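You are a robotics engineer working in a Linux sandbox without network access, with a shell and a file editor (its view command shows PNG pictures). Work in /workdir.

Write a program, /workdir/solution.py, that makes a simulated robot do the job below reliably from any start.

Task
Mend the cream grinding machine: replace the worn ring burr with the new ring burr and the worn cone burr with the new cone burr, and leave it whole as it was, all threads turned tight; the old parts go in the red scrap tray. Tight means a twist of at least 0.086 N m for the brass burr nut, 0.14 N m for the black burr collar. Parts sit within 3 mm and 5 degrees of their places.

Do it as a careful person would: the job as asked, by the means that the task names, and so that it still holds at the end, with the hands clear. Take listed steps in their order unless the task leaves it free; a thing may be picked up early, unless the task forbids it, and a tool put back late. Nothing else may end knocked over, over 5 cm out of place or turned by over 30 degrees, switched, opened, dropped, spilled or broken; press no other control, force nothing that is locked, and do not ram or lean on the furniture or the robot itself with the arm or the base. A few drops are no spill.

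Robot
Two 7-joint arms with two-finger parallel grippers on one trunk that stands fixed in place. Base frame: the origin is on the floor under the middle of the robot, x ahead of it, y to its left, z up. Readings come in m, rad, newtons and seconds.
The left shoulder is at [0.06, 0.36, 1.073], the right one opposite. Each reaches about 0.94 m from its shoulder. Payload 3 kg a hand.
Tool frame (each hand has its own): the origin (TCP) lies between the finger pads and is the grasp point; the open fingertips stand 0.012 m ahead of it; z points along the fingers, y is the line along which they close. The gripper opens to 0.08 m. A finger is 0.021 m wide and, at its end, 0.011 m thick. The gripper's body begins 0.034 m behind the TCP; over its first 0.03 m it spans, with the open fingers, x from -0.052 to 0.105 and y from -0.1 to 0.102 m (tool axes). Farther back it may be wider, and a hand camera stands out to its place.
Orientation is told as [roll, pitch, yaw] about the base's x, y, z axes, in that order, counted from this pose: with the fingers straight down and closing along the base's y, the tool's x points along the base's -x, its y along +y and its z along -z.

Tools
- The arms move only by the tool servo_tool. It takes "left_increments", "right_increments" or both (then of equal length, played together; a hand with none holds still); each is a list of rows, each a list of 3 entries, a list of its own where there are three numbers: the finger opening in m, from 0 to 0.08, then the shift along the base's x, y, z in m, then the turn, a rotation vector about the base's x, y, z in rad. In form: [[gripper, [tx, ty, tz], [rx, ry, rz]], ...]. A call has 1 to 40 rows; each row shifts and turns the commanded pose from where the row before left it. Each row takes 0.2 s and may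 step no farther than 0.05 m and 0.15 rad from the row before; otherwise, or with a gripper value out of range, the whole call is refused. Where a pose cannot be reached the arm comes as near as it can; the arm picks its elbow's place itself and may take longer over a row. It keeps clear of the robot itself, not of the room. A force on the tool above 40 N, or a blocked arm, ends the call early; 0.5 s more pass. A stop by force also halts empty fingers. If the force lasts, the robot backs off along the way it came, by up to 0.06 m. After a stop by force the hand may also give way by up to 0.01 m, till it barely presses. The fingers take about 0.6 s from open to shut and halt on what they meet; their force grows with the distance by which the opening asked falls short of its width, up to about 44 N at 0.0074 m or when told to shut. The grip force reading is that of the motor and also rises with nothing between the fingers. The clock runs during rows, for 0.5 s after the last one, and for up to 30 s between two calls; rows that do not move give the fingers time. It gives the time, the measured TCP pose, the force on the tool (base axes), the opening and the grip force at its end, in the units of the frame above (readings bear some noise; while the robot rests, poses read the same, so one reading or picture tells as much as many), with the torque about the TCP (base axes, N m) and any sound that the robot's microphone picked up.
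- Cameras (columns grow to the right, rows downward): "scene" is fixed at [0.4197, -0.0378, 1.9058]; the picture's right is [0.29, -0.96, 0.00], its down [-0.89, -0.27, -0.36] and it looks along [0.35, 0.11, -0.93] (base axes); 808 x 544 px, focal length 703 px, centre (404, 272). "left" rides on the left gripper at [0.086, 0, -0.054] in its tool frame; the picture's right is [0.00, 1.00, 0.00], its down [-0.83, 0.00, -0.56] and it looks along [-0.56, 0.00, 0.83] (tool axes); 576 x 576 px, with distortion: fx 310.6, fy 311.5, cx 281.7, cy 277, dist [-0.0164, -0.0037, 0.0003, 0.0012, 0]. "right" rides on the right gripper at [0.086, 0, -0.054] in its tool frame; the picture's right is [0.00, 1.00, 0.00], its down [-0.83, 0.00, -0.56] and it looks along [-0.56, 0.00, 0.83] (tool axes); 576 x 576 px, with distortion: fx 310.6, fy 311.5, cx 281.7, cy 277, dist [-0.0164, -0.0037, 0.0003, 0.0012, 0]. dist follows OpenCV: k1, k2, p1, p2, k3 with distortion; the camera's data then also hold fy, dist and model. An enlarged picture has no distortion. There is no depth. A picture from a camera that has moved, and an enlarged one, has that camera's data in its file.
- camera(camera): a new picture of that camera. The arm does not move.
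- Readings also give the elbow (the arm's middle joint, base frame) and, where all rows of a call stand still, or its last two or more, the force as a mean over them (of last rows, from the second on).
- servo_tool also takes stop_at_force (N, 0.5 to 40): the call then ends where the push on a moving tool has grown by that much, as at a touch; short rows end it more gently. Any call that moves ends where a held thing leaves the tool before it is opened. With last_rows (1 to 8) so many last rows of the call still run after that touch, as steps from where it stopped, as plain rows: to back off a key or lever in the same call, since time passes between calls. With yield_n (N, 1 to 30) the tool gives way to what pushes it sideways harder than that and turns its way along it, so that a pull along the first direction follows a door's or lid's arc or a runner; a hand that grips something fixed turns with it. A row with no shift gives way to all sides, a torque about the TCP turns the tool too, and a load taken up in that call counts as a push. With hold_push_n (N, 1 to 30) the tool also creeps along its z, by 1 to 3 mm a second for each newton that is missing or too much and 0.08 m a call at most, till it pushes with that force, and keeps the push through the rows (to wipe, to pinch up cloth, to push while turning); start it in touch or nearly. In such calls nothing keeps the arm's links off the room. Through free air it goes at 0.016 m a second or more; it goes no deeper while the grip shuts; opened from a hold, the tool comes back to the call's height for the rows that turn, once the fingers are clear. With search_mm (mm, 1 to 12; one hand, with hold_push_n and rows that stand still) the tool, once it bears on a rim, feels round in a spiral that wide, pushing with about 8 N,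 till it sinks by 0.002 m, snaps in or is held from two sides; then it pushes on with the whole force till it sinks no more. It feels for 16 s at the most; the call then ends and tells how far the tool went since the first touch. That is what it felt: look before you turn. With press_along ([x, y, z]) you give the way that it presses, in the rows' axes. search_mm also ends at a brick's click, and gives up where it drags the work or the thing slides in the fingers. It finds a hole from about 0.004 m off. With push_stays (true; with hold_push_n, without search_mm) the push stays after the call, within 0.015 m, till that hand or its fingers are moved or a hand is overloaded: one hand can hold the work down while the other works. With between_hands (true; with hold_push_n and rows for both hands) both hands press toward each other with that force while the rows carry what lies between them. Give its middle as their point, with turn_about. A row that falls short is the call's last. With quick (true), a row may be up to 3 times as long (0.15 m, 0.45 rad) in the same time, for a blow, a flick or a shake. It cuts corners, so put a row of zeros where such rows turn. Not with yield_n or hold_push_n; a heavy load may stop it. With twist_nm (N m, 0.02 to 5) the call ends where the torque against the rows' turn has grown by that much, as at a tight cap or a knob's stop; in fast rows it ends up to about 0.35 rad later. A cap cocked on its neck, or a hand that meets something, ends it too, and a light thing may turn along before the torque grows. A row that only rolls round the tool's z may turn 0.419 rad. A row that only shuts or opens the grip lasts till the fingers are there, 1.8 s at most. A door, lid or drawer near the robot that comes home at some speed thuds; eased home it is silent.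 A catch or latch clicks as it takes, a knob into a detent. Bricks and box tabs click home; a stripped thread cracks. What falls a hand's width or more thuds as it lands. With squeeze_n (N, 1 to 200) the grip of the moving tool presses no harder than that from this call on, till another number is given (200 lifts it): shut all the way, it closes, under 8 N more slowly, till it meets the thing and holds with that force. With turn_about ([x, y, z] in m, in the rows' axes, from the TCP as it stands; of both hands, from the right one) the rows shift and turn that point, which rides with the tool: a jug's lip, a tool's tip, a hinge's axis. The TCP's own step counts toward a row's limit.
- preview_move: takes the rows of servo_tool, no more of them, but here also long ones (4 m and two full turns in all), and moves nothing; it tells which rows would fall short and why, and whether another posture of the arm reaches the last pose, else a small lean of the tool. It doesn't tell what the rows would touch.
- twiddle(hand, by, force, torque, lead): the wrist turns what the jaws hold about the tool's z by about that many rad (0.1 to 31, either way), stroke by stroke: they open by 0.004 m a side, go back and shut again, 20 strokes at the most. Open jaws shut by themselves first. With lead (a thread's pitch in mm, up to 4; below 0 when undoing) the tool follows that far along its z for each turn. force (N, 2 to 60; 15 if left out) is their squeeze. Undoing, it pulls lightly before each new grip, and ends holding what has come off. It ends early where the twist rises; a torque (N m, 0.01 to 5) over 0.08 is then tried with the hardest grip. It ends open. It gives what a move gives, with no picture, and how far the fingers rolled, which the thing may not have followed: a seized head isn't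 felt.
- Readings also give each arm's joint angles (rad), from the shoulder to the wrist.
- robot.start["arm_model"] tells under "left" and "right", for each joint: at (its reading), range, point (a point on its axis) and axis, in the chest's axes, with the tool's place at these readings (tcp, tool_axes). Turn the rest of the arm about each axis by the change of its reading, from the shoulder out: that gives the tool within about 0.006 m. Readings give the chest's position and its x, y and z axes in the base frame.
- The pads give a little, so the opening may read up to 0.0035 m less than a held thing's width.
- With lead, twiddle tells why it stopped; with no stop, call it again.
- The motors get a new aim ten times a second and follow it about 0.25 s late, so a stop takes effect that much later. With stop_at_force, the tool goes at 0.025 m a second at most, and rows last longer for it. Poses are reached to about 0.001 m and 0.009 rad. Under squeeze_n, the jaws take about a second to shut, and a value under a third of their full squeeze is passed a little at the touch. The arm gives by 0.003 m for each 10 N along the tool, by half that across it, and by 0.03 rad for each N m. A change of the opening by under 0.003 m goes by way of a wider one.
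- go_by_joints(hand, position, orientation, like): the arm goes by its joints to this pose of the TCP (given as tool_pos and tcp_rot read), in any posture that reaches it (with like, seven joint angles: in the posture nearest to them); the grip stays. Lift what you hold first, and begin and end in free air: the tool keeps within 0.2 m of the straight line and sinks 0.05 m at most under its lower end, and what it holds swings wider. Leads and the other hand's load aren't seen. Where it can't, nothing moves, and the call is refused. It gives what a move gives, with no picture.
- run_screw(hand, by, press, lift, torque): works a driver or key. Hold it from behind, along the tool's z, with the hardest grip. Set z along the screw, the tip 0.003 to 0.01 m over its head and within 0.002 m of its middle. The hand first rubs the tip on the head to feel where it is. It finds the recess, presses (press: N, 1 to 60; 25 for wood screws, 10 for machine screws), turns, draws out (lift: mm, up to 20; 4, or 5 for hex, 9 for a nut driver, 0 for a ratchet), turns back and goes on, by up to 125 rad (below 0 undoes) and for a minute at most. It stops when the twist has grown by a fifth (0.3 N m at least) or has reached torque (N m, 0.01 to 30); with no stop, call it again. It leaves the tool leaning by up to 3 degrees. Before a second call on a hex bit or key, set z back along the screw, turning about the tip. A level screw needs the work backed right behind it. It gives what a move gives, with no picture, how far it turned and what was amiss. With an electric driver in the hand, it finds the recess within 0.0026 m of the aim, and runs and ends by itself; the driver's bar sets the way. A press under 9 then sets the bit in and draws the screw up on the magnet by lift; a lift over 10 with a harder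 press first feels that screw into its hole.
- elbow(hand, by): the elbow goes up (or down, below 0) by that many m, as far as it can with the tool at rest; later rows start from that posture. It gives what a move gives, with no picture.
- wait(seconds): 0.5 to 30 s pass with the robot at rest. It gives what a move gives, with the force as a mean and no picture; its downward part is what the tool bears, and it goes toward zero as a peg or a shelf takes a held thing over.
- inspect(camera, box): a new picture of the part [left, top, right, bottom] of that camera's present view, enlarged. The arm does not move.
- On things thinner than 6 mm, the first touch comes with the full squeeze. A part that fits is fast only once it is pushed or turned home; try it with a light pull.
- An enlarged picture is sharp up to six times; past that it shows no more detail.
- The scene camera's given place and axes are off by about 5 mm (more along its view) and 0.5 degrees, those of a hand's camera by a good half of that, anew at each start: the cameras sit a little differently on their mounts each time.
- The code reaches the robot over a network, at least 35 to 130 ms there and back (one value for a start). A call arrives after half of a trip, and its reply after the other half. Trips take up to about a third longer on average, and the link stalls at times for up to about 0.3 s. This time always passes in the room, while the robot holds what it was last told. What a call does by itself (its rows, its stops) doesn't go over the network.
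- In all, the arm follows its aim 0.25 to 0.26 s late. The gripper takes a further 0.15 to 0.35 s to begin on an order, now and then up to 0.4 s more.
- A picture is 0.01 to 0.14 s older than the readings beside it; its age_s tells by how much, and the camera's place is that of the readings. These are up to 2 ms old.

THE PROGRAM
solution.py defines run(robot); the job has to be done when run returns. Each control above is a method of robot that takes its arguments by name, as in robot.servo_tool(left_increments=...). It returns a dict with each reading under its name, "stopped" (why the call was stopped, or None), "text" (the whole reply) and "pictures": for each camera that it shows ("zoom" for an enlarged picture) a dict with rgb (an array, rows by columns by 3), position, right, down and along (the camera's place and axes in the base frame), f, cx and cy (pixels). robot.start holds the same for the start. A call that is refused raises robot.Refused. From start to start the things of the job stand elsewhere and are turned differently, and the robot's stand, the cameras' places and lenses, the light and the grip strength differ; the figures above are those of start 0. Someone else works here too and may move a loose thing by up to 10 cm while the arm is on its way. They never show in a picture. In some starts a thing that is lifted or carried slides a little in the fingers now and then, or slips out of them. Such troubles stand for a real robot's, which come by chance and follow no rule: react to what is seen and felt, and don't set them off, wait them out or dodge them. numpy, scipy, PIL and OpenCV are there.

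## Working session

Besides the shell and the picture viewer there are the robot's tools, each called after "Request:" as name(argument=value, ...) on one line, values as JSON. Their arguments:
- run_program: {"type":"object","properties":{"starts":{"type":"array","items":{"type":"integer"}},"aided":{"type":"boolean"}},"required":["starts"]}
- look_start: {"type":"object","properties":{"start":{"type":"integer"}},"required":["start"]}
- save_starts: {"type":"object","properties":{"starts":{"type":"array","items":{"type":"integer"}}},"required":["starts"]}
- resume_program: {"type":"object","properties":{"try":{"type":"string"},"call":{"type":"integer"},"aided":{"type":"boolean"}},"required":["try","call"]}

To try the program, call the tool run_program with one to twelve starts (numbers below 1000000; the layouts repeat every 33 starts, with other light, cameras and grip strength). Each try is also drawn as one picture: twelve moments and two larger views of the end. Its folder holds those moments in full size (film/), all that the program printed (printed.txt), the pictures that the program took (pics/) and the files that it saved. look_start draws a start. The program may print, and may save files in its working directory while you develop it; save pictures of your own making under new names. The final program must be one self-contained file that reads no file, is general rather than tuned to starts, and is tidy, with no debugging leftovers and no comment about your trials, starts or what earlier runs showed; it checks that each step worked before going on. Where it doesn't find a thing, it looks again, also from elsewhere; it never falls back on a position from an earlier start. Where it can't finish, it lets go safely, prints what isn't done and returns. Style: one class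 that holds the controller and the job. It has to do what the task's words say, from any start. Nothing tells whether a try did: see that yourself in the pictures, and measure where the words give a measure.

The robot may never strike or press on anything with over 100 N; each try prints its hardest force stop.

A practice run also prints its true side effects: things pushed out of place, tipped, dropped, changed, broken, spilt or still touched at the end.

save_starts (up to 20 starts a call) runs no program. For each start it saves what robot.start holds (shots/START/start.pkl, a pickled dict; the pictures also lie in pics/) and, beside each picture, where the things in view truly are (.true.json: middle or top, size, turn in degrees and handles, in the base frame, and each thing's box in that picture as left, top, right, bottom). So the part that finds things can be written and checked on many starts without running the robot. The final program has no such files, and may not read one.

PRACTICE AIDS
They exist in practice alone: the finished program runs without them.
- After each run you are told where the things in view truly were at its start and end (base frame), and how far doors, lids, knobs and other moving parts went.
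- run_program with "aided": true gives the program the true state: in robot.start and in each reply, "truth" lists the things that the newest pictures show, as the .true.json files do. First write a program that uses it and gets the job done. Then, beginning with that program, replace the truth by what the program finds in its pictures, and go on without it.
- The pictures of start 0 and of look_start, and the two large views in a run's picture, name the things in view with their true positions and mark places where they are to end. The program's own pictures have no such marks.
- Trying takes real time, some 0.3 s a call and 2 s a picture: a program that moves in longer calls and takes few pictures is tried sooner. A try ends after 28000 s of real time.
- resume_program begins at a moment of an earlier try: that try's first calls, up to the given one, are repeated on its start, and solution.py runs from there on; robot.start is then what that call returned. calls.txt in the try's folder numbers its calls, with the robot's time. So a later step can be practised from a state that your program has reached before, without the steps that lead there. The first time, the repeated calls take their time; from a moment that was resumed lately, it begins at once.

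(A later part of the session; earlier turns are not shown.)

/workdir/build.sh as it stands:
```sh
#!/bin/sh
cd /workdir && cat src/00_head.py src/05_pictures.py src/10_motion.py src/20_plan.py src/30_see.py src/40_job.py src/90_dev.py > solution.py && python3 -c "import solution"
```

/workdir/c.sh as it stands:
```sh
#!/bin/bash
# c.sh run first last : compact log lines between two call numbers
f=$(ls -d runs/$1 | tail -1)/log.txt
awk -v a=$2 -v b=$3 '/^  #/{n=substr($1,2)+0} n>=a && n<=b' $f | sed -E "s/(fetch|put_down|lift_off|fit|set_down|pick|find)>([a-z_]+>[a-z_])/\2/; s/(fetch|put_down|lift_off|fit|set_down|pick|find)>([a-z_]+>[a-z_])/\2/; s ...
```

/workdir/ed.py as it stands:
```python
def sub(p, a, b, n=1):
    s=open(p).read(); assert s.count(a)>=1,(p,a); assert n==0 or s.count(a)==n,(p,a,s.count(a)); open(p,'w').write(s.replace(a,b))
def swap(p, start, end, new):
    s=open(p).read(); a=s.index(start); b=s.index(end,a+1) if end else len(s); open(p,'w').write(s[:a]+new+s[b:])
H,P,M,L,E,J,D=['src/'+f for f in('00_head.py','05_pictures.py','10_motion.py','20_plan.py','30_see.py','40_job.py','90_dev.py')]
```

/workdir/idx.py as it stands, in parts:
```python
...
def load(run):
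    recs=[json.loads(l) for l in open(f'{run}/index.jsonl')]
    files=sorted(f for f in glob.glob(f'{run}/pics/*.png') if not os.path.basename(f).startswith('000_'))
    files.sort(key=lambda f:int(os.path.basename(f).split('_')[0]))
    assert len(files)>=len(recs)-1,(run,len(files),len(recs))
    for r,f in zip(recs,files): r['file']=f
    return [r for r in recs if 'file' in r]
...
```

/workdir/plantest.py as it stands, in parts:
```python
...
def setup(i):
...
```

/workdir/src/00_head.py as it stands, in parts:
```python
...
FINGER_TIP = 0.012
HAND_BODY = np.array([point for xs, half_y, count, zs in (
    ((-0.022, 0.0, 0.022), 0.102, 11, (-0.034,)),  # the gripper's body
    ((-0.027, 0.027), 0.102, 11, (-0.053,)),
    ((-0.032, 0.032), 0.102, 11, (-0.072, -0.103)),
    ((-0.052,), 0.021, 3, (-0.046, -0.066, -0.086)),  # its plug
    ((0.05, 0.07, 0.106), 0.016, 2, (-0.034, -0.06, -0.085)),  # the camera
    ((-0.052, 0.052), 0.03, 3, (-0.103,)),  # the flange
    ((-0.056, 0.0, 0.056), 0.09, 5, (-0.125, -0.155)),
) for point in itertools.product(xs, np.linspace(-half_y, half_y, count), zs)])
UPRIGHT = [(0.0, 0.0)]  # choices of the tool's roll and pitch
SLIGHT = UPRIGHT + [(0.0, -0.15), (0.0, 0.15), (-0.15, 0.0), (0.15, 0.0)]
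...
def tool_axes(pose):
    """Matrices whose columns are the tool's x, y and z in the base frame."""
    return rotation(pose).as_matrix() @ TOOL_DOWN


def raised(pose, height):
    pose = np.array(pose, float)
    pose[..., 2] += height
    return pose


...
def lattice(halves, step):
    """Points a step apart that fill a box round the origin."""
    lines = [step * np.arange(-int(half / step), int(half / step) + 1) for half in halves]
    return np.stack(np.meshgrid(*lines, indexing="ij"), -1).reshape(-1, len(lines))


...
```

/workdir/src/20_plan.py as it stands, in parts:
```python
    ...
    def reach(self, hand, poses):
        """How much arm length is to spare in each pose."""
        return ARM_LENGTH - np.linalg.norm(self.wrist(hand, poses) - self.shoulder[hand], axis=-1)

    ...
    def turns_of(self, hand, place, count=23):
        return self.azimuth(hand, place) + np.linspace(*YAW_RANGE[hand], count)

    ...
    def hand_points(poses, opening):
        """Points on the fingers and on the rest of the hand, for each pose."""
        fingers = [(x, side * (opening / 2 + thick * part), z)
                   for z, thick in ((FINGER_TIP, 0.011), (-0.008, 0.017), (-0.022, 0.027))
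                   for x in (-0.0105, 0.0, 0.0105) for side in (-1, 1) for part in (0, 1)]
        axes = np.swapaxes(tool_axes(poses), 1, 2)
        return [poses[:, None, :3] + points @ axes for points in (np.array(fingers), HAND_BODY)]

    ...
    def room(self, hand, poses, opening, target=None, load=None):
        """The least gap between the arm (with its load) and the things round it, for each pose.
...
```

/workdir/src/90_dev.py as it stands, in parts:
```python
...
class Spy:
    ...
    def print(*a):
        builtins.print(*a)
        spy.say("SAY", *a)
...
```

Request:
run_program(starts=[10], aided=true)

```text
start 10: the program ran to its end; ended at 549 s after 366 calls; force stops 0; side effects: none; picture: runs/018_start10/film.png
truly, at the start (base frame, m): new cone burr middle [0.765, 0.15, 0.764], turned -60.0 degrees; new ring burr middle [0.785, 0.217, 0.764], turned 0.0 degrees; bean hopper middle [0.713, -0.04, 0.923], turned -90.0 degrees; black burr collar middle [0.713, -0.04, 0.885], turned -90.0 degrees; walnut hopper lid middle [0.713, -0.04, 0.955], turned -90.0 degrees; scrap top [0.808, -0.285, 0.756], turned -90.0 degrees
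truly, at the end (base frame, m): new cone burr middle [0.765, 0.15, 0.764], turned -60.0 degrees; new ring burr middle [0.785, 0.217, 0.764], turned 0.0 degrees; bean hopper middle [0.712, -0.034, 0.928], turned -46.0 degrees; black burr collar middle [0.713, -0.04, 0.885], turned -89.0 degrees; walnut hopper lid middle [0.71, -0.026, 0.959], turned -46.0 degrees; scrap top [0.808, -0.285, 0.756], turned -90.0 degrees
, -0.5] T [-0.01, -0.03, -0.03]
right dx -0.1190 gap 0.0557 toolz 0.0964 stop False F [0.4, -0.5, -0.6] T [-0.01, -0.02, 0.02]
right dx -0.0493 gap 0.0471 toolz 0.0454 stop True F [0.1, -0.8, 0.8] T [-0.01, 0.02, -0.02]
right dx -0.0637 gap 0.0471 toolz 0.0452 stop True F [0.1, -0.6, 0.3] T [0.05, 0.0, 0.0]
right dx -0.0736 gap 0.0501 toolz 0.0670 stop True F [0.0, -0.2, 0.5] T [0.0, 0.01, -0.09]
right dx -0.0834 gap 0.0486 toolz 0.0653 stop True F [-0.7, -0.3, 0.5] T [0.05, 0.01, -0.04]
right dx -0.0974 gap 0.0491 toolz 0.0676 stop True F [-0.6, -0.2, -0.5] T [0.07, 0.03, 0.0]
right dx -0.1181 gap 0.0480 toolz 0.0690 stop True F [-1.1, -0.4, 1.2] T [0.04, -0.08, -0.02]
right dx -0.0493 gap 0.0396 toolz 0.0454 stop True F [1.3, -0.3, -0.5] T [-0.01, 0.03, -0.02]
right dx -0.0648 gap 0.0395 toolz 0.0485 stop True F [-0.3, 0.0, -0.2] T [0.0, -0.03, 0.01]
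right dx -0.0742 gap 0.0408 toolz 0.0500 stop True F [-0.1, -0.3, 0.5] T [0.03, -0.01, -0.04]
right dx -0.0837 gap 0.0409 toolz 0.0503 stop True F [0.8, 0.7, 0.2] T [-0.02, 0.01, 0.01]
right dx -0.0985 gap 0.0386 toolz 0.0471 stop True F [0.1, -0.3, 1.0] T [0.03, -0.05, -0.01]
right dx -0.1184 gap 0.0401 toolz 0.0536 stop True F [-0.6, -0.8, -0.5] T [0.02, -0.02, -0.03]
right dx -0.0487 gap 0.0317 toolz 0.0199 stop True F [-0.4, -1.0, -0.4] T [0.05, 0.0, -0.01]
right dx -0.0638 gap 0.0334 toolz 0.0432 stop True F [-0.9, 0.2, 0.0] T [0.0, -0.04, 0.0]
right dx -0.0744 gap 0.0323 toolz 0.0423 stop True F [0.0, -0.6, 0.9] T [0.04, 0.0, -0.02]
right dx -0.0839 gap 0.0317 toolz 0.0413 stop True F [0.2, -0.6, -0.6] T [-0.02, 0.02, 0.01]
right dx -0.0988 gap 0.0314 toolz 0.0408 stop True F [0.6, 0.5, 0.5] T [0.01, 0.0, -0.01]
right dx -0.1181 gap 0.0312 toolz 0.0420 stop True F [-0.3, -0.4, 0.1] T [0.04, -0.09, 0.02]
right dx -0.0472 gap 0.0272 toolz 0.0168 stop True F [-0.2, -2.4, 2.2] T [0.35, -0.08, -0.15]
right dx -0.0633 gap 0.0267 toolz 0.0187 stop True F [-0.2, -3.3, -0.2] T [0.21, -0.03, -0.13]
right dx -0.0749 gap 0.0260 toolz 0.0208 stop True F [-0.1, -2.2, 0.5] T [0.17, -0.07, -0.03]
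right dx -0.0834 gap 0.0261 toolz 0.0273 stop True F [-1.1, 0.9, 1.4] T [0.0, 0.01, -0.01]
right dx -0.0980 gap 0.0260 toolz 0.0342 stop True F [0.1, -0.4, 0.3] T [0.0, -0.01, -0.02]
right dx -0.1188 gap 0.0253 toolz 0.0340 stop True F [0.1, 0.3, -0.1] T [-0.02, -0.04, -0.01]
   T {'name': 'black burr collar', 'centre': [0.713, -0.04, 0.885], 'size': [0.06, 0.06, 0.038], 'yaw': -89.0, 'tilt': 0, 'foot_top_z': [0.866, 0.904]}
```

```bash
cd /workdir && awk '/dx/{print $1,$3,$5,$7,$9,$11,$12,$13}' runs/018_start10/printed.txt | head -45; grep "T {" runs/018_start10/printed.txt | cut -c1-120
```

```text
left -0.0001 0.0712 0.0958 False [0.2, -1.0, 0.2]
left -0.0006 0.0652 0.0970 False [0.0, 0.8, 0.3]
left +0.0000 0.0626 0.0968 False [1.0, -1.1, -1.2]
left -0.0007 0.0586 0.0973 False [0.2, -1.1, -0.4]
left -0.0009 0.0541 0.0759 True [0.2, 1.0, -0.8]
left +0.0003 0.0494 0.0449 True [0.0, 0.4, 0.4]
left +0.0007 0.0448 0.0448 True [0.5, 0.0, 0.7]
left -0.0486 0.0569 0.0977 False [-0.2, 0.0, 0.4]
left -0.0640 0.0555 0.0977 False [0.0, 0.6, 0.3]
left -0.0737 0.0567 0.0972 False [0.1, -0.1, 0.0]
left -0.0843 0.0570 0.0978 False [0.7, 0.6, 0.1]
left -0.0994 0.0547 0.0971 False [-0.4, 0.5, -0.3]
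left -0.1178 0.0555 0.0975 False [0.4, -0.1, 0.1]
left -0.0498 0.0482 0.0450 True [-0.6, -0.4, 0.0]
left -0.0642 0.0480 0.0599 True [-0.6, 0.2, 1.0]
left -0.0743 0.0493 0.0747 True [-0.2, 2.3, 1.0]
left -0.0840 0.0485 0.0665 True [-0.6, 1.5, -0.5]
left -0.0976 0.0489 0.0683 True [-0.7, 1.6, 0.3]
left -0.1196 0.0481 0.0760 True [-0.3, 0.5, 0.4]
left -0.0504 0.0399 0.0455 True [-0.4, 1.0, 0.3]
left -0.0636 0.0402 0.0513 True [-1.1, 1.1, 0.2]
left -0.0737 0.0407 0.0513 True [-0.4, 0.7, -0.1]
left -0.0836 0.0396 0.0499 True [-1.2, 0.4, 0.8]
left -0.0993 0.0413 0.0517 True [-0.8, 0.5, -0.7]
left -0.1193 0.0386 0.0543 True [-0.5, 0.3, 0.9]
left -0.0498 0.0320 0.0206 True [0.4, 0.9, 0.6]
left -0.0628 0.0330 0.0434 True [-0.5, 1.4, 1.1]
left -0.0739 0.0321 0.0426 True [-0.6, 0.5, -0.1]
left -0.0839 0.0317 0.0423 True [-0.1, 1.3, -0.4]
left -0.0989 0.0318 0.0417 True [-0.4, 0.7, 0.6]
left -0.1178 0.0310 0.0420 True [-0.6, 0.2, 1.3]
left -0.0463 0.0280 0.0226 True [-0.5, 4.6, 3.5]
left -0.0626 0.0278 0.0220 True [-0.9, 5.1, 2.3]
left -0.0732 0.0261 0.0206 True [-0.6, 2.0, 0.2]
left -0.0835 0.0257 0.0257 True [0.4, -0.4, 0.6]
left -0.0977 0.0260 0.0340 True [0.0, -0.1, 0.1]
left -0.1179 0.0259 0.0344 True [-1.1, 0.4, 1.1]
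right -0.0479 0.0557 0.0985 False [-0.8, 0.5, -1.2]
right -0.0645 0.0562 0.0966 False [-0.6, 0.7, 0.2]
right -0.0732 0.0547 0.0970 False [0.4, -0.2, 0.0]
right -0.0845 0.0564 0.0967 False [-0.3, 0.2, 0.3]
right -0.0997 0.0563 0.0976 False [0.1, 0.2, -0.5]
right -0.1190 0.0557 0.0964 False [0.4, -0.5, -0.6]
right -0.0493 0.0471 0.0454 True [0.1, -0.8, 0.8]
right -0.0637 0.0471 0.0452 True [0.1, -0.6, 0.3]
   T {'name': 'black burr collar', 'centre': [0.713, -0.041, 0.885], 'size': [0.06, 0.06, 0.038], 'yaw': -90.0, 'tilt': 
   T {'name': 'black burr collar', 'centre': [0.713, -0.04, 0.885], 'size': [0.06, 0.06, 0.038], 'yaw': -89.0, 'tilt': 0
```

```bash
cd /workdir && python3 - <<'EOF'
import cv2,glob
f=sorted(glob.glob('runs/017_start131/film/*')); print([x.split('/')[-1] for x in f])
ims=[cv2.imread(x) for x in f[9:12]]
print([i.shape for i in ims])
import numpy as np
cv2.imwrite('v/a.png',np.hstack([i[:, 100:700] for i in ims]))
EOF
grep -n "BEGIN set_down" runs/017_start131/log.txt | cut -c1-120;  W=200 ./c.sh 017_start131 200 225 | grep -v "has_col" | tail -22 | cut -c1-170
```

```text
['00_0s.png', '01_18s.png', '02_43s.png', '03_75s.png', '04_104s.png', '05_130s.png', '06_165s.png', '07_214s.png', '08_267s.png', '09_354s.png', '10_438s.png', '11_514s.png']
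[(400, 640, 3), (400, 640, 3), (400, 640, 3)]
108:BEGIN set_down right hopper [ 0.6874 -0.2081  0.7947  0.      0.      0.2832]
178:BEGIN set_down right collar [ 0.6994 -0.3401  0.7757  0.      0.     -0.6528]
208:BEGIN set_down right worn ring [ 0.8593 -0.3205  0.7803  0.     -0.15    1.0677]
283:BEGIN set_down right nut [0.6874 0.1159 0.7665 0.     0.     0.9377]
311:BEGIN set_down right worn cone [ 0.8413 -0.2575  0.7817  0.      0.     -0.0672]
#211 382.2 lift_off>go r n3 p[0.7663,-0.0395,0.9422] e[-0.3,0.0,-0.5] r[0.0,0.0,0.414] F[0.14,-0.13,0.0] T-0.01 E[0.34,-0.25,1.2] w0.0396 g0.1  
#212 383.2 close_on>feel_down>home_in r n2 p[0.7663,-0.0395,0.9422] e[-0.3,0.0,-0.5] r[0.0,0.0,0.414] F[0.02,0.22,0.05] T-0.02 E[0.34,-0.25,1.2] w0.0396 g0.0  
#213 385.2 close_on>feel_down>feel r n7 p[0.7663,-0.0395,0.9096] e[-0.3,0.0,0.3] r[0.0,0.0,0.414] F[0.7,0.2,0.1] T-0.02 E[0.34,-0.25,1.19] w0.0396 g0.0 
#214 386.6 close_on>feel_down>feel r n4 p[0.7663,-0.0394,0.8925] e[-0.3,0.1,0.1] r[0.0,0.0,0.414] F[-0.4,0.2,-0.9] T-0.01 E[0.34,-0.24,1.19] w0.0396 g0.1 
#215 387.7 close_on>grip r n1 p[0.7663,-0.0394,0.8928] e[-0.3,0.1,0.4] r[0.0,0.0,0.414] F[-0.12,0.08,0.28] T0.03 E[0.34,-0.25,1.19] w0.0194 g23.2 
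#216 390.3 lift_off>feel r n10 p[0.7664,-0.0396,0.9395] e[-0.2,-0.1,-0.2] r[0.0,0.0,0.414] F[0.6,-0.6,0.0] T0.0 E[0.34,-0.25,1.2] w0.0194 g22.9 
BEGIN set_down right worn cone [ 0.8413 -0.2575  0.7817  0.      0.     -0.0672]
#217 394.0 set_down>go r n9 p[0.8403,-0.2574,0.9508] e[-1.0,0.1,-0.9] r[0.0,0.001,-0.073] F[1.0,-0.1,-0.5] T0.04 E[0.37,-0.32,1.19] w0.0194 g22.8  
#218 397.1 set_down>go r n13 p[0.8413,-0.2569,0.8216] e[0.0,0.6,-0.1] r[0.0,0.001,-0.073] F[0.03,0.11,0.01] T0.01 E[0.38,-0.32,1.13] w0.0194 g23.1  
#219 PIC 38 right zoom look_in_hand
locate ['cone'] foot [ 0.8422 -0.257   0.7954] moved [ 0.9 -0.1 -0.2] lean 0.2 seen 0.88 [('worn cone',[0.842,-0.257,0.808],0.796,0)]
#220 398.3 put_down>set_down r n2 p[0.8406,-0.2575,0.8226] e[0.3,0.5,0.9] r[0.0,0.001,-0.073] F[0.4,-0.1,-0.6] T0.01 E[0.38,-0.32,1.13] w0.0194 g23.2  
#221 402.1 set_down>feel r n18 p[0.8408,-0.2574,0.7819] e[0.5,0.6,11.8] r[0.0,0.001,-0.073] F[0.4,-0.8,-0.2] T0.01 E[0.38,-0.32,1.11] w0.0194 g23.1 row 16: F; the command
#222 403.7 release r n1 p[0.8401,-0.2579,0.7818] e[-0.2,0.1,-0.1] r[0.0,0.002,-0.082] F[-0.09,0.05,0.23] T0.02 E[0.38,-0.32,1.11] w0.0316 g0.1  
#223 405.7 set_down>back_up r n7 p[0.8407,-0.258,0.8415] e[0.4,0.0,-0.4] r[0.0,0.002,-0.082] F[0.09,-0.37,0.29] T-0.03 E[0.38,-0.32,1.15] w0.0316 g0.0  
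#224 PIC 39 right zoom look_at
locate ['cone'] foot [ 0.8408 -0.2576  0.7557] moved [-0.5 -0.1 -0.1] lean 0.2 seen 0.84 [('worn cone',[0.84,-0.258,0.768],0.756,0)]
locate ['cone'] foot [ 0.8408 -0.2576  0.7557] moved [ 0.  0. -0.] lean 0.0 seen 0.87 [('worn cone',[0.84,-0.258,0.768],0.756,0)]
-> look_at ['right','worn cone'] True
BEGIN bring new cone machine
BEGIN pick left new cone
#225 407.7 approach l n1 p[0.4206,0.4099,1.1031] e[0.6,0.0,0.1] r[0.0,-0.002,-0.002] F[0.09,0.23,-0.01] T-0.03 E[-0.05,0.38,1.38] w0.0498 g0.1  
```

View /workdir/v/a.png

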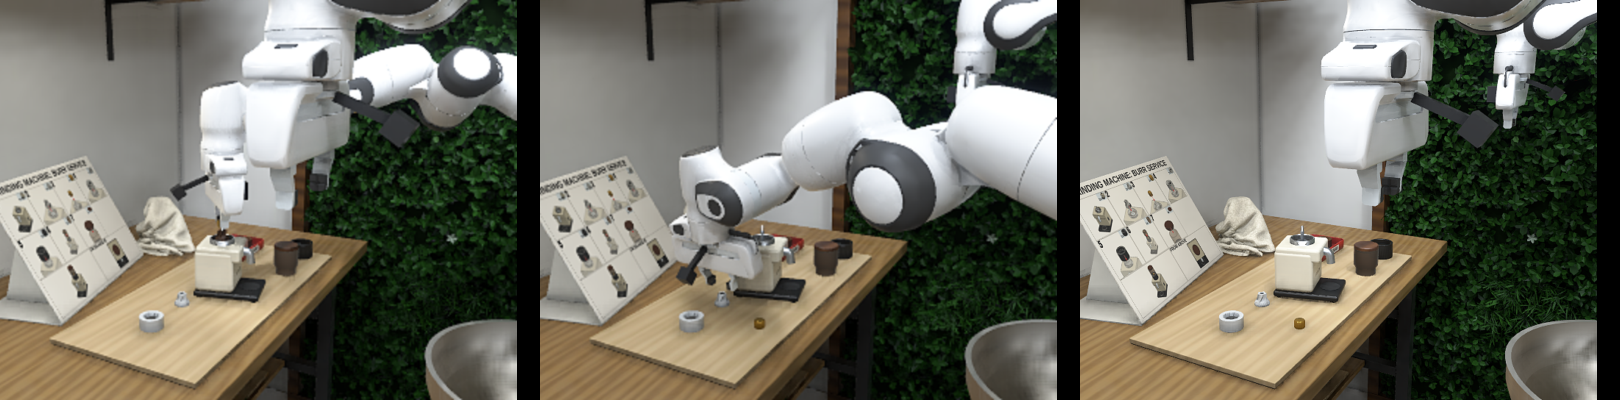

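```bash
cd /workdir && cat > my.py <<'EOF'
import json,glob,sys
for run in sorted(glob.glob('runs/'+sys.argv[1])):
    out=[];last=None
    for l in open(run+'/index.jsonl'):
        r=json.loads(l)
        for t in r['truth'] or []:
            if t['name']=='cream grinding machine':
                v=(t['centre'][0],t['centre'][1],t['yaw'])
                if v!=last: out.append(f"#{r['call']}:{v}")
                last=v
    print(run[5:],' '.join(out).replace(', ',',')[:330])
EOF
python3 my.py '01[57]_*'
```

```text
015_start100 #1:(0.695,0.009,-90.0) #93:(0.695,0.01,-90.0)
015_start101 #1:(0.745,0.059,-90.0)
015_start103 #7:(0.745,-0.041,-90.0) #93:(0.745,-0.04,-90.0)
015_start104 #7:(0.695,-0.09,-90.0) #586:(0.695,-0.091,-90.0)
015_start105 #7:(0.745,-0.04,-90.0) #186:(0.746,-0.04,-90.0)
015_start111 #7:(0.695,0.059,-90.0) #93:(0.695,0.06,-90.0)
015_start114 #1:(0.695,0.01,-90.0)
015_start117 #1:(0.745,0.009,-90.0) #189:(0.746,0.008,-90.0) #315:(0.748,0.009,-91.0) #396:(0.747,0.009,-91.0) #444:(0.748,0.009,-91.0) #481:(0.747,0.009,-91.0)
015_start126 #7:(0.695,0.009,-90.0) #97:(0.695,0.01,-90.0)
015_start129 #7:(0.745,-0.04,-90.0)
015_start131 #1:(0.745,-0.04,-90.0)
015_start99 #7:(0.745,0.059,-90.0) #96:(0.745,0.06,-90.0) #203:(0.744,0.06,-90.0) #534:(0.744,0.059,-91.0)
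017_start101 #1:(0.745,0.059,-90.0) #96:(0.745,0.06,-90.0)
017_start111 #7:(0.695,0.059,-90.0) #100:(0.695,0.06,-90.0)
017_start114 #1:(0.695,0.01,-90.0)
017_start117 #1:(0.745,0.009,-90.0) #99:(0.745,0.01,-90.0) #401:(0.744,0.01,-90.0)
017_start120 #7:(0.695,0.009,-90.0) #195:(0.695,0.01,-90.0) #212:(0.695,0.009,-90.0)
017_start131 #1:(0.745,-0.04,-90.0) #116:(0.749,-0.044,-75.0)
017_start133 #1:(0.695,0.01,-90.0)
017_start138 #7:(0.745,-0.04,-90.0)
017_start142 #7:(0.695,-0.041,-90.0) #181:(0.695,-0.04,-90.0) #372:(0.695,-0.041,-90.0)
017_start153 #1:(0.695,0.009,-90.0) #191:(0.695,0.01,-90.0)
017_start159 #7:(0.695,0.009,-90.0) #93:(0.695,0.01,-90.0) #350:(0.695,0.009,-90.0) #436:(0.695,0.01,-90.0)
017_start162 #1:(0.745,-0.041,-90.0)
```

```bash
cd /workdir && W=215 ./c.sh 017_start131 72 116 | grep -v "has_col" | cut -c1-215 | sed -E 's/ E\[[^]]*\]//'
```

```text
#72 112.8 close_on>feel_down>feel r n7 p[0.7636,-0.0402,0.8883] e[0.1,-0.5,-0.8] r[0.002,0.002,-1.474] F[0.0,0.1,0.6] T-0.04 w0.0801 g0.1 
#73 113.8 close_on>feel_down>trim r n2 p[0.7638,-0.0395,0.8904] e[0.4,-0.3,0.1] r[-0.005,-0.002,-1.475] F[-0.6,-0.8,-0.1] T-0.03 w0.0801 g0.0  
#74 115.6 close_on>grip r n1 p[0.7632,-0.0397,0.8903] e[-0.2,-0.5,0.0] r[-0.005,-0.002,-1.473] F[-0.26,0.0,0.07] T-0.04 w0.0591 g22.4 
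#75 117.5 unscrew>roll r n7 p[0.763,-0.0398,0.8904] e[-0.4,-0.6,-0.1] r[-0.005,-0.002,-0.772] F[-3.6,-2.2,1.5] T0.02 w0.0591 g23.1  
#76 121.2 unscrew>roll r n15 p[0.7633,-0.0398,0.8917] e[-0.1,-0.6,-0.3] r[-0.005,0.0,-2.401] F[-1.1,-0.2,-0.8] T0.05 w0.0591 g23.2  
#77 122.4 unscrew>comes_free>feel r n4 p[0.7633,-0.0398,0.8917] e[-0.1,-0.6,-6.3] r[-0.003,0.0,-2.403] F[0.2,-0.5,-0.5] T0.05 w0.0591 g22.5 row 3: F; the commanded pose now lies on the row's line,a
#78 123.4 unscrew>comes_free r n2 p[0.7633,-0.0398,0.8917] e[-0.1,-0.6,-0.3] r[-0.003,0.0,-2.403] F[-0.4,-0.2,-0.5] T0.01 w0.0591 g22.4  
#79 124.6 unscrew>regrip>release r n1 p[0.7633,-0.0398,0.8917] e[-0.1,-0.6,-0.3] r[-0.003,0.0,-2.403] F[-0.13,-0.18,0.03] T0.03 w0.0713 g0.1  
#80 128.2 unscrew>regrip>roll r n15 p[0.7632,-0.0393,0.8916] e[-0.2,-0.1,-0.4] r[-0.002,-0.002,-1.475] F[-0.6,0.6,0.1] T0.0 w0.0713 g0.1  
#81 129.8 unscrew>regrip>grip r n1 p[0.763,-0.0394,0.8917] e[-0.4,-0.2,-0.3] r[-0.003,-0.002,-1.475] F[-2.67,-1.16,0.4] T-0.01 w0.0592 g23.1 
#82 133.8 unscrew>roll r n17 p[0.7634,-0.0396,0.8931] e[-0.0,-0.4,-0.6] r[-0.002,-0.004,-2.407] F[0.5,0.5,-2.0] T0.04 w0.0592 g23.1  
#83 135.1 unscrew>comes_free>feel r n4 p[0.7634,-0.0396,0.8931] e[-0.0,-0.4,-6.6] r[-0.002,-0.002,-2.409] F[-1.1,-0.2,-1.1] T0.0 w0.0592 g23.3 row 4: F; the commanded pose now lies on the row's li
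#84 136.1 unscrew>comes_free r n2 p[0.7634,-0.0396,0.8931] e[-0.0,-0.4,-0.6] r[-0.002,-0.002,-2.409] F[-0.1,-0.8,-2.0] T0.02 w0.0592 g22.6  
#85 137.3 unscrew>regrip>release r n1 p[0.7636,-0.0395,0.894] e[0.2,-0.3,0.3] r[-0.002,-0.002,-2.409] F[-0.39,-0.07,-1.2] T-0.02 w0.0712 g0.1  
#86 140.9 unscrew>regrip>roll r n15 p[0.7633,-0.0392,0.894] e[-0.1,0.0,0.3] r[-0.003,0.002,-1.482] F[-0.7,1.0,0.2] T0.01 w0.0712 g0.0  
#87 142.5 unscrew>regrip>grip r n1 p[0.7631,-0.0396,0.8938] e[-0.3,-0.4,0.1] r[-0.003,0.0,-1.475] F[0.17,0.04,-0.14] T0.01 w0.0591 g22.7 
#88 146.5 unscrew>roll r n17 p[0.7631,-0.0397,0.8953] e[-0.3,-0.5,-0.1] r[-0.003,-0.004,-2.405] F[-0.3,0.8,-0.6] T0.0 w0.0591 g22.5  
#89 147.9 unscrew>comes_free>feel r n4 p[0.7636,-0.0389,0.9013] e[0.2,0.3,-0.1] r[-0.003,-0.002,-2.407] F[0.3,0.1,0.2] T0.0 w0.0591 g23.2 
#90 149.1 unscrew>comes_free>force r n3 p[0.7635,-0.039,0.9014] e[0.1,0.2,0.0] r[-0.003,-0.002,-2.407] F[-0.33,-0.03,-0.26] T-0.02 w0.0591 g22.3  
#91 151.5 lift_off>feel r n9 p[0.7635,-0.0396,0.9397] e[0.1,-0.4,-5.0] r[-0.003,-0.002,-2.405] F[0.0,-0.7,0.3] T0.01 w0.0 g13.0 row 9: the held thing left the tool
#92 152.8 lift_off r n1 p[0.7637,-0.0396,0.9399] e[0.2,0.0,0.2] r[-0.003,-0.002,-2.405] F[-0.1,-0.03,0.12] T0.01 w0.08 g0.1  
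#93 153.8 lift_off>feel r n2 p[0.764,-0.0393,0.9452] e[0.5,0.3,0.5] r[-0.003,-0.002,-2.405] F[0.4,0.2,-0.5] T-0.01 w0.08 g0.1 
#94 154.6 find_on_machine>look_at_machine r n1 p[0.7639,-0.0394,0.9448] e[0.4,0.2,0.1] r[-0.003,-0.002,-2.405] F[0.0,0.1,0.03] T0.04 w0.08 g0.0  
#95 160.6 find_on_machine>look_at_machine>go r n27 p[0.7636,-0.0393,0.9454] e[0.1,0.4,0.7] r[0.002,-0.002,0.429] F[-0.01,-0.03,-0.25] T0.0 w0.08 g0.1  
#96 PIC 28 right zoom find_on_machine>look_at_machine
locate ['collar'] foot [ 0.7638 -0.0395  0.8686] moved [0.3 0.1 2.9] lean 0.0 seen 0.92 [('black collar',[0.763,-0.04,0.888],0.869,0)]
-> find_on_machine ['right','collar'] True
BEGIN lift_off right collar
#97 161.6 lift_off r n1 p[0.7636,-0.0394,0.9453] e[0.1,0.3,0.6] r[0.002,-0.002,0.429] F[-0.04,-0.12,-0.09] T0.02 w0.08 g0.0  
#98 165.4 lift_off>go r n16 p[0.7641,-0.0398,0.9428] e[0.3,-0.3,0.2] r[0.002,0.002,-1.477] F[0.14,0.24,-0.07] T-0.02 w0.08 g0.1  
#99 166.4 close_on>feel_down>home_in r n2 p[0.7641,-0.0398,0.9428] e[0.3,-0.3,0.2] r[0.002,0.002,-1.475] F[-0.07,0.12,0.13] T-0.02 w0.08 g0.0  
#100 167.8 close_on>feel_down>feel r n4 p[0.7635,-0.0389,0.9246] e[-0.3,0.6,0.2] r[0.002,0.002,-1.475] F[0.0,0.4,0.8] T-0.01 w0.08 g0.0 
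#101 169.7 close_on>feel_down>feel r n7 p[0.7636,-0.0392,0.8924] e[-0.2,0.3,-0.0] r[0.002,0.002,-1.475] F[-0.3,0.0,-0.6] T0.0 w0.08 g0.2 
#102 171.4 close_on>grip r n1 p[0.7631,-0.0393,0.8925] e[-0.7,0.2,0.1] r[0.0,0.002,-1.475] F[-3.45,-0.86,0.6] T0.01 w0.059 g23.5 
#103 173.4 unscrew>roll r n7 p[0.7625,-0.0395,0.8925] e[-1.3,0.0,-0.2] r[0.0,0.007,-0.793] F[-5.1,-2.1,0.3] T-0.52 w0.0592 g22.5  
#104 177.0 unscrew>roll r n15 p[0.7647,-0.0409,0.8953] e[0.9,-1.4,1.2] r[0.0,0.002,-2.419] F[1.9,-0.9,1.2] T-0.43 w0.0591 g22.6  
#105 178.3 unscrew>comes_free>feel r n4 p[0.7645,-0.0405,0.8954] e[0.7,-1.0,-4.7] r[0.0,0.0,-2.415] F[0.6,-1.0,-0.4] T0.0 w0.0591 g23.0 row 4: F; the commanded pose now lies on the row's line,as fa
#106 179.3 unscrew>comes_free r n2 p[0.7645,-0.0405,0.8953] e[0.7,-1.0,1.2] r[0.002,0.0,-2.406] F[0.2,-2.2,1.4] T0.01 w0.0591 g22.9  
#107 180.5 unscrew>regrip>release r n1 p[0.7638,-0.0395,0.894] e[0.0,0.0,-0.1] r[0.002,0.0,-2.406] F[0.35,-0.81,0.72] T0.0 w0.0712 g0.0  
#108 184.1 unscrew>regrip>roll r n15 p[0.7633,-0.0392,0.8941] e[-0.5,0.3,-0.0] r[0.0,0.003,-1.477] F[-0.5,0.1,0.4] T-0.01 w0.0712 g0.0  
#109 185.8 unscrew>regrip>grip r n1 p[0.7655,-0.0393,0.8952] e[1.7,0.2,1.1] r[0.002,0.002,-1.477] F[2.84,0.31,0.66] T-0.02 w0.0595 g22.9 
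#110 189.7 unscrew>roll r n17 p[0.7654,-0.0393,0.8961] e[1.6,0.2,0.2] r[0.002,0.006,-2.409] F[3.7,0.9,-1.1] T0.01 w0.0594 g23.1  
#111 191.1 unscrew>comes_free>feel r n4 p[0.7638,-0.04,0.9022] e[0.0,-0.5,0.3] r[0.0,0.004,-2.41] F[-0.3,0.4,-0.6] T0.0 w0.0594 g23.2 
#112 192.3 unscrew>comes_free>force r n3 p[0.7638,-0.0399,0.9019] e[0.0,-0.4,0.0] r[0.0,0.004,-2.41] F[0.02,-0.03,-0.37] T-0.02 w0.0594 g23.3  
#113 194.7 lift_off>feel r n9 p[0.7638,-0.0397,0.9445] e[0.0,-0.2,-0.2] r[0.0,0.004,-2.409] F[0.2,0.4,-0.7] T-0.01 w0.0594 g22.7 
BEGIN set_down right collar [ 0.6994 -0.3401  0.7757  0.      0.     -0.6528]
#114 202.8 set_down>go r n34 p[0.7,-0.3391,0.9561] e[0.6,1.0,0.4] r[0.0,0.003,-0.654] F[-0.2,-0.1,-0.4] T0.02 w0.0594 g23.0  
#115 206.2 set_down>go r n14 p[0.6994,-0.34,0.8163] e[-0.0,0.1,0.6] r[0.0,0.003,-0.662] F[0.02,0.21,-0.58] T0.01 w0.0594 g23.0  
#116 PIC 29 right zoom look_in_hand
locate ['collar'] foot [ 0.6997 -0.3397  0.7875] moved [ 0.3  0.3 -4.8] lean 1.4 seen 0.95 [('black collar',[0.699,-0.34,0.807],0.787,1)]
```

```bash
cd /workdir && python3 - <<'EOF'
from ed import *
swap(H,'HAND_BODY =','UPRIGHT =','''HAND_BODY = np.array([point for xs, half_y, count, zs in (
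    ((-0.025, 0.0, 0.025), 0.102, 11, (-0.034,)),  # the gripper's body
    ((-0.039, 0.039), 0.102, 11, (-0.051,)),
    ((-0.047, 0.047), 0.102, 11, (-0.067,)),
    ((-0.052, 0.052), 0.102, 11, (-0.083, -0.103)),
    ((-0.052,), 0.021, 3, (-0.045, -0.064)),  # its plug
    ((0.07, 0.106), 0.016, 2, (-0.034, -0.06, -0.085)),  # the camera
    ((-0.056, 0.0, 0.056), 0.09, 5, (-0.125, -0.155)),  # the wrist
) for point in itertools.product(xs, np.linspace(-half_y, half_y, count), zs)])
''')
EOF
sh build.sh; cat > bf.py <<'EOF'
import plantest as P, solution as S, numpy as np, itertools, sys
np.set_printoptions(precision=4,suppress=True,linewidth=200)
j=P.setup(int(sys.argv[1])); name=sys.argv[2]
j.fitted=[] if name=='new cone' else ['new cone','nut']
foot,_=j.loose[name]
if len(sys.argv)>3: foot[1]=float(sys.argv[3])
for hand in S.HANDS:
  for mode,opening,off in (('hook',0.0,0.0),('hook',0.016,0.009),('hook',0.04,0.009),('hook',0.08,0.009),('push',0.0,0.036),('push',0.03,0.036),('push',0.08,0.036)):
      turns=np.array([[r,p,y] for r in np.arange(-0.6,0.61,0.15) for p in np.arange(-0.6,0.61,0.15) for y in j.turns_of(hand,foot,23)])
      for step in (0.1,0.05,0.025,0.012,0.006):
        poses=np.c_[0*turns,turns]
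        ax=S.tool_axes(poses); c=ax[:,:,1]*np.sign(ax[:,:,1]@(j.shoulder[hand]-foot))[:,None]
        flat=c*(1,1,0); flat/=np.linalg.norm(flat,axis=1,keepdims=True)
        poses[:,:3]=S.raised(foot,0.018 if mode=='hook' else 0.014)+off*flat+opening/2*c-0.012*ax[:,:,2]
        sp=j.reach(hand,poses); room=j.room(hand,poses,opening,target=name)
        low=j.hand_points(poses,opening)[0][...,2].min(1)-0.752
        m=np.minimum(np.minimum(room,sp),low); b=np.argsort(-m)[:12]; k=b[0]
        turns=(turns[b,None]+S.lattice((1,1,1),1)*step).reshape(-1,3)
      print(hand,mode,opening,np.array([m[k],room[k],sp[k],low[k]]),poses[k])
EOF
time python3 bf.py 21 "new ring"; python3 plantest.py 2 6 15 27 32 5 | cut -c1-260 | grep "new"
```

```text
left hook 0.0 [0.0018 0.0018 0.0019 0.0123] [ 0.8188  0.0143  0.7802  0.55    0.     -3.1168]
left hook 0.016 [0.0024 0.0027 0.0024 0.0045] [ 0.8198  0.0298  0.7765  0.513   0.025  -3.1798]
left hook 0.04 [0.0011 0.0011 0.0011 0.0017] [ 0.8178  0.0398  0.775   0.325   0.     -3.1048]
left hook 0.08 [0.0008 0.0008 0.001  0.0009] [ 0.8178  0.0585  0.7744  0.187   0.013  -3.1178]
left push 0.0 [0.0043 0.0043 0.0054 0.0085] [ 0.8213  0.0497  0.7765  0.5     0.025  -3.1918]
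left push 0.03 [0.0025 0.0025 0.0026 0.0027] [ 0.8177  0.0617  0.7735  0.275  -0.012  -3.1178]
left push 0.08 [0.0024 0.0024 0.0028 0.0027] [ 0.8181  0.0852  0.7729  0.125   0.     -3.1298]
right hook 0.0 [0.0002 0.0004 0.0002 0.012 ] [ 0.8187  0.0015  0.7801 -0.575   0.      3.0906]
right hook 0.016 [0.0012 0.0013 0.0012 0.0042] [ 0.8184 -0.014   0.7762 -0.537   0.      3.1156]
right hook 0.04 [-0.0002 -0.0002  0.0001  0.0003] [ 0.8181 -0.0239  0.7744 -0.35    0.025   3.1156]
right hook 0.08 [-0.0009 -0.0007 -0.0009 -0.0003] [ 0.8173 -0.0426  0.7738 -0.2     0.025   3.1087]
right push 0.0 [0.0035 0.0035 0.0035 0.0083] [ 0.8211 -0.0337  0.7765 -0.5     0.037   3.1837]
right push 0.03 [0.0013 0.0013 0.0024 0.0014] [ 0.8173 -0.0459  0.7728 -0.313   0.      3.1097]
right push 0.08 [0.0012 0.0012 0.0013 0.0013] [ 0.8122 -0.069   0.7724 -0.137  -0.025   3.0536]
      [('new cone', {'l': (0.022, [0.0, 0.0]), 'r': (0.004, [0.0, -0.4])}), ('new ring', {'l': (0.002, [0.0, -0.4])})]
      [('new cone', {'l': (0.004, [0.0, -0.4])}), ('over', [-0.05, 0.12], {'r': (0.017, [0.0, 0.0])}), ('new ring', {'l': (0.022, [0.0, 0.0]), 'r': (-0.005, [0.0, 0.6])})]
      [('new cone', {'r': (-0.007, [0.0, -0.5])}), ('new ring', {'l': (0.022, [0.0, 0.0]), 'r': (0.022, [0.0, 0.0])})]
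      [('new cone', {'l': (0.005, [0.0, -0.2]), 'r': (0.004, [0.0, -0.4])}), ('new ring', {'l': (0.022, [0.0, 0.0]), 'r': (0.009, [0.0, -0.3])})]
      [('new cone', {'l': (-0.0, [0.0, -0.2])}), ('over', [-0.05, 0.12], {'r': (0.017, [0.0, 0.0])}), ('new ring', {'l': (0.022, [0.0, 0.0])}), ('over', [-0.09, 0.16], {'r': (0.022, [0.0, 0.0])})]
      [('new cone', {'l': (0.012, [0.0, 0.0]), 'r': (-0.007, [0.1, -0.2])}), ('new ring', {'l': (0.021, [0.0, 0.0])})]
real	0m16.284s
user	0m15.828s
sys	0m0.469s
```

```bash
cd /workdir && python3 - <<'EOF'
import cv2
im=cv2.imread('runs/017_start131/film.png'); print(im.shape)
cv2.imwrite('v/a.png',cv2.resize(im[600:],None,fx=1.5,fy=1.5,interpolation=cv2.INTER_CUBIC))
EOF
grep -o '"name": "[^"]*", "top": [^}]*}' runs/017_start131/index.jsonl | sort | uniq -c | head; python3 -c "
import json
t=json.load(open('shots/0/pics/000_scene.true.json')); print(t.keys()); print([x['name'] for x in t['things']])"
```

```text
(1000, 1280, 3)
     60 "name": "scrap", "top": [0.858, -0.285, 0.756], "size": [0.134, 0.094], "yaw": -90.0}
dict_keys(['time_s', 'things'])
['new cone burr', 'new ring burr', 'bean hopper', 'black burr collar', 'walnut hopper lid', 'scrap', 'cream grinding machine']
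```

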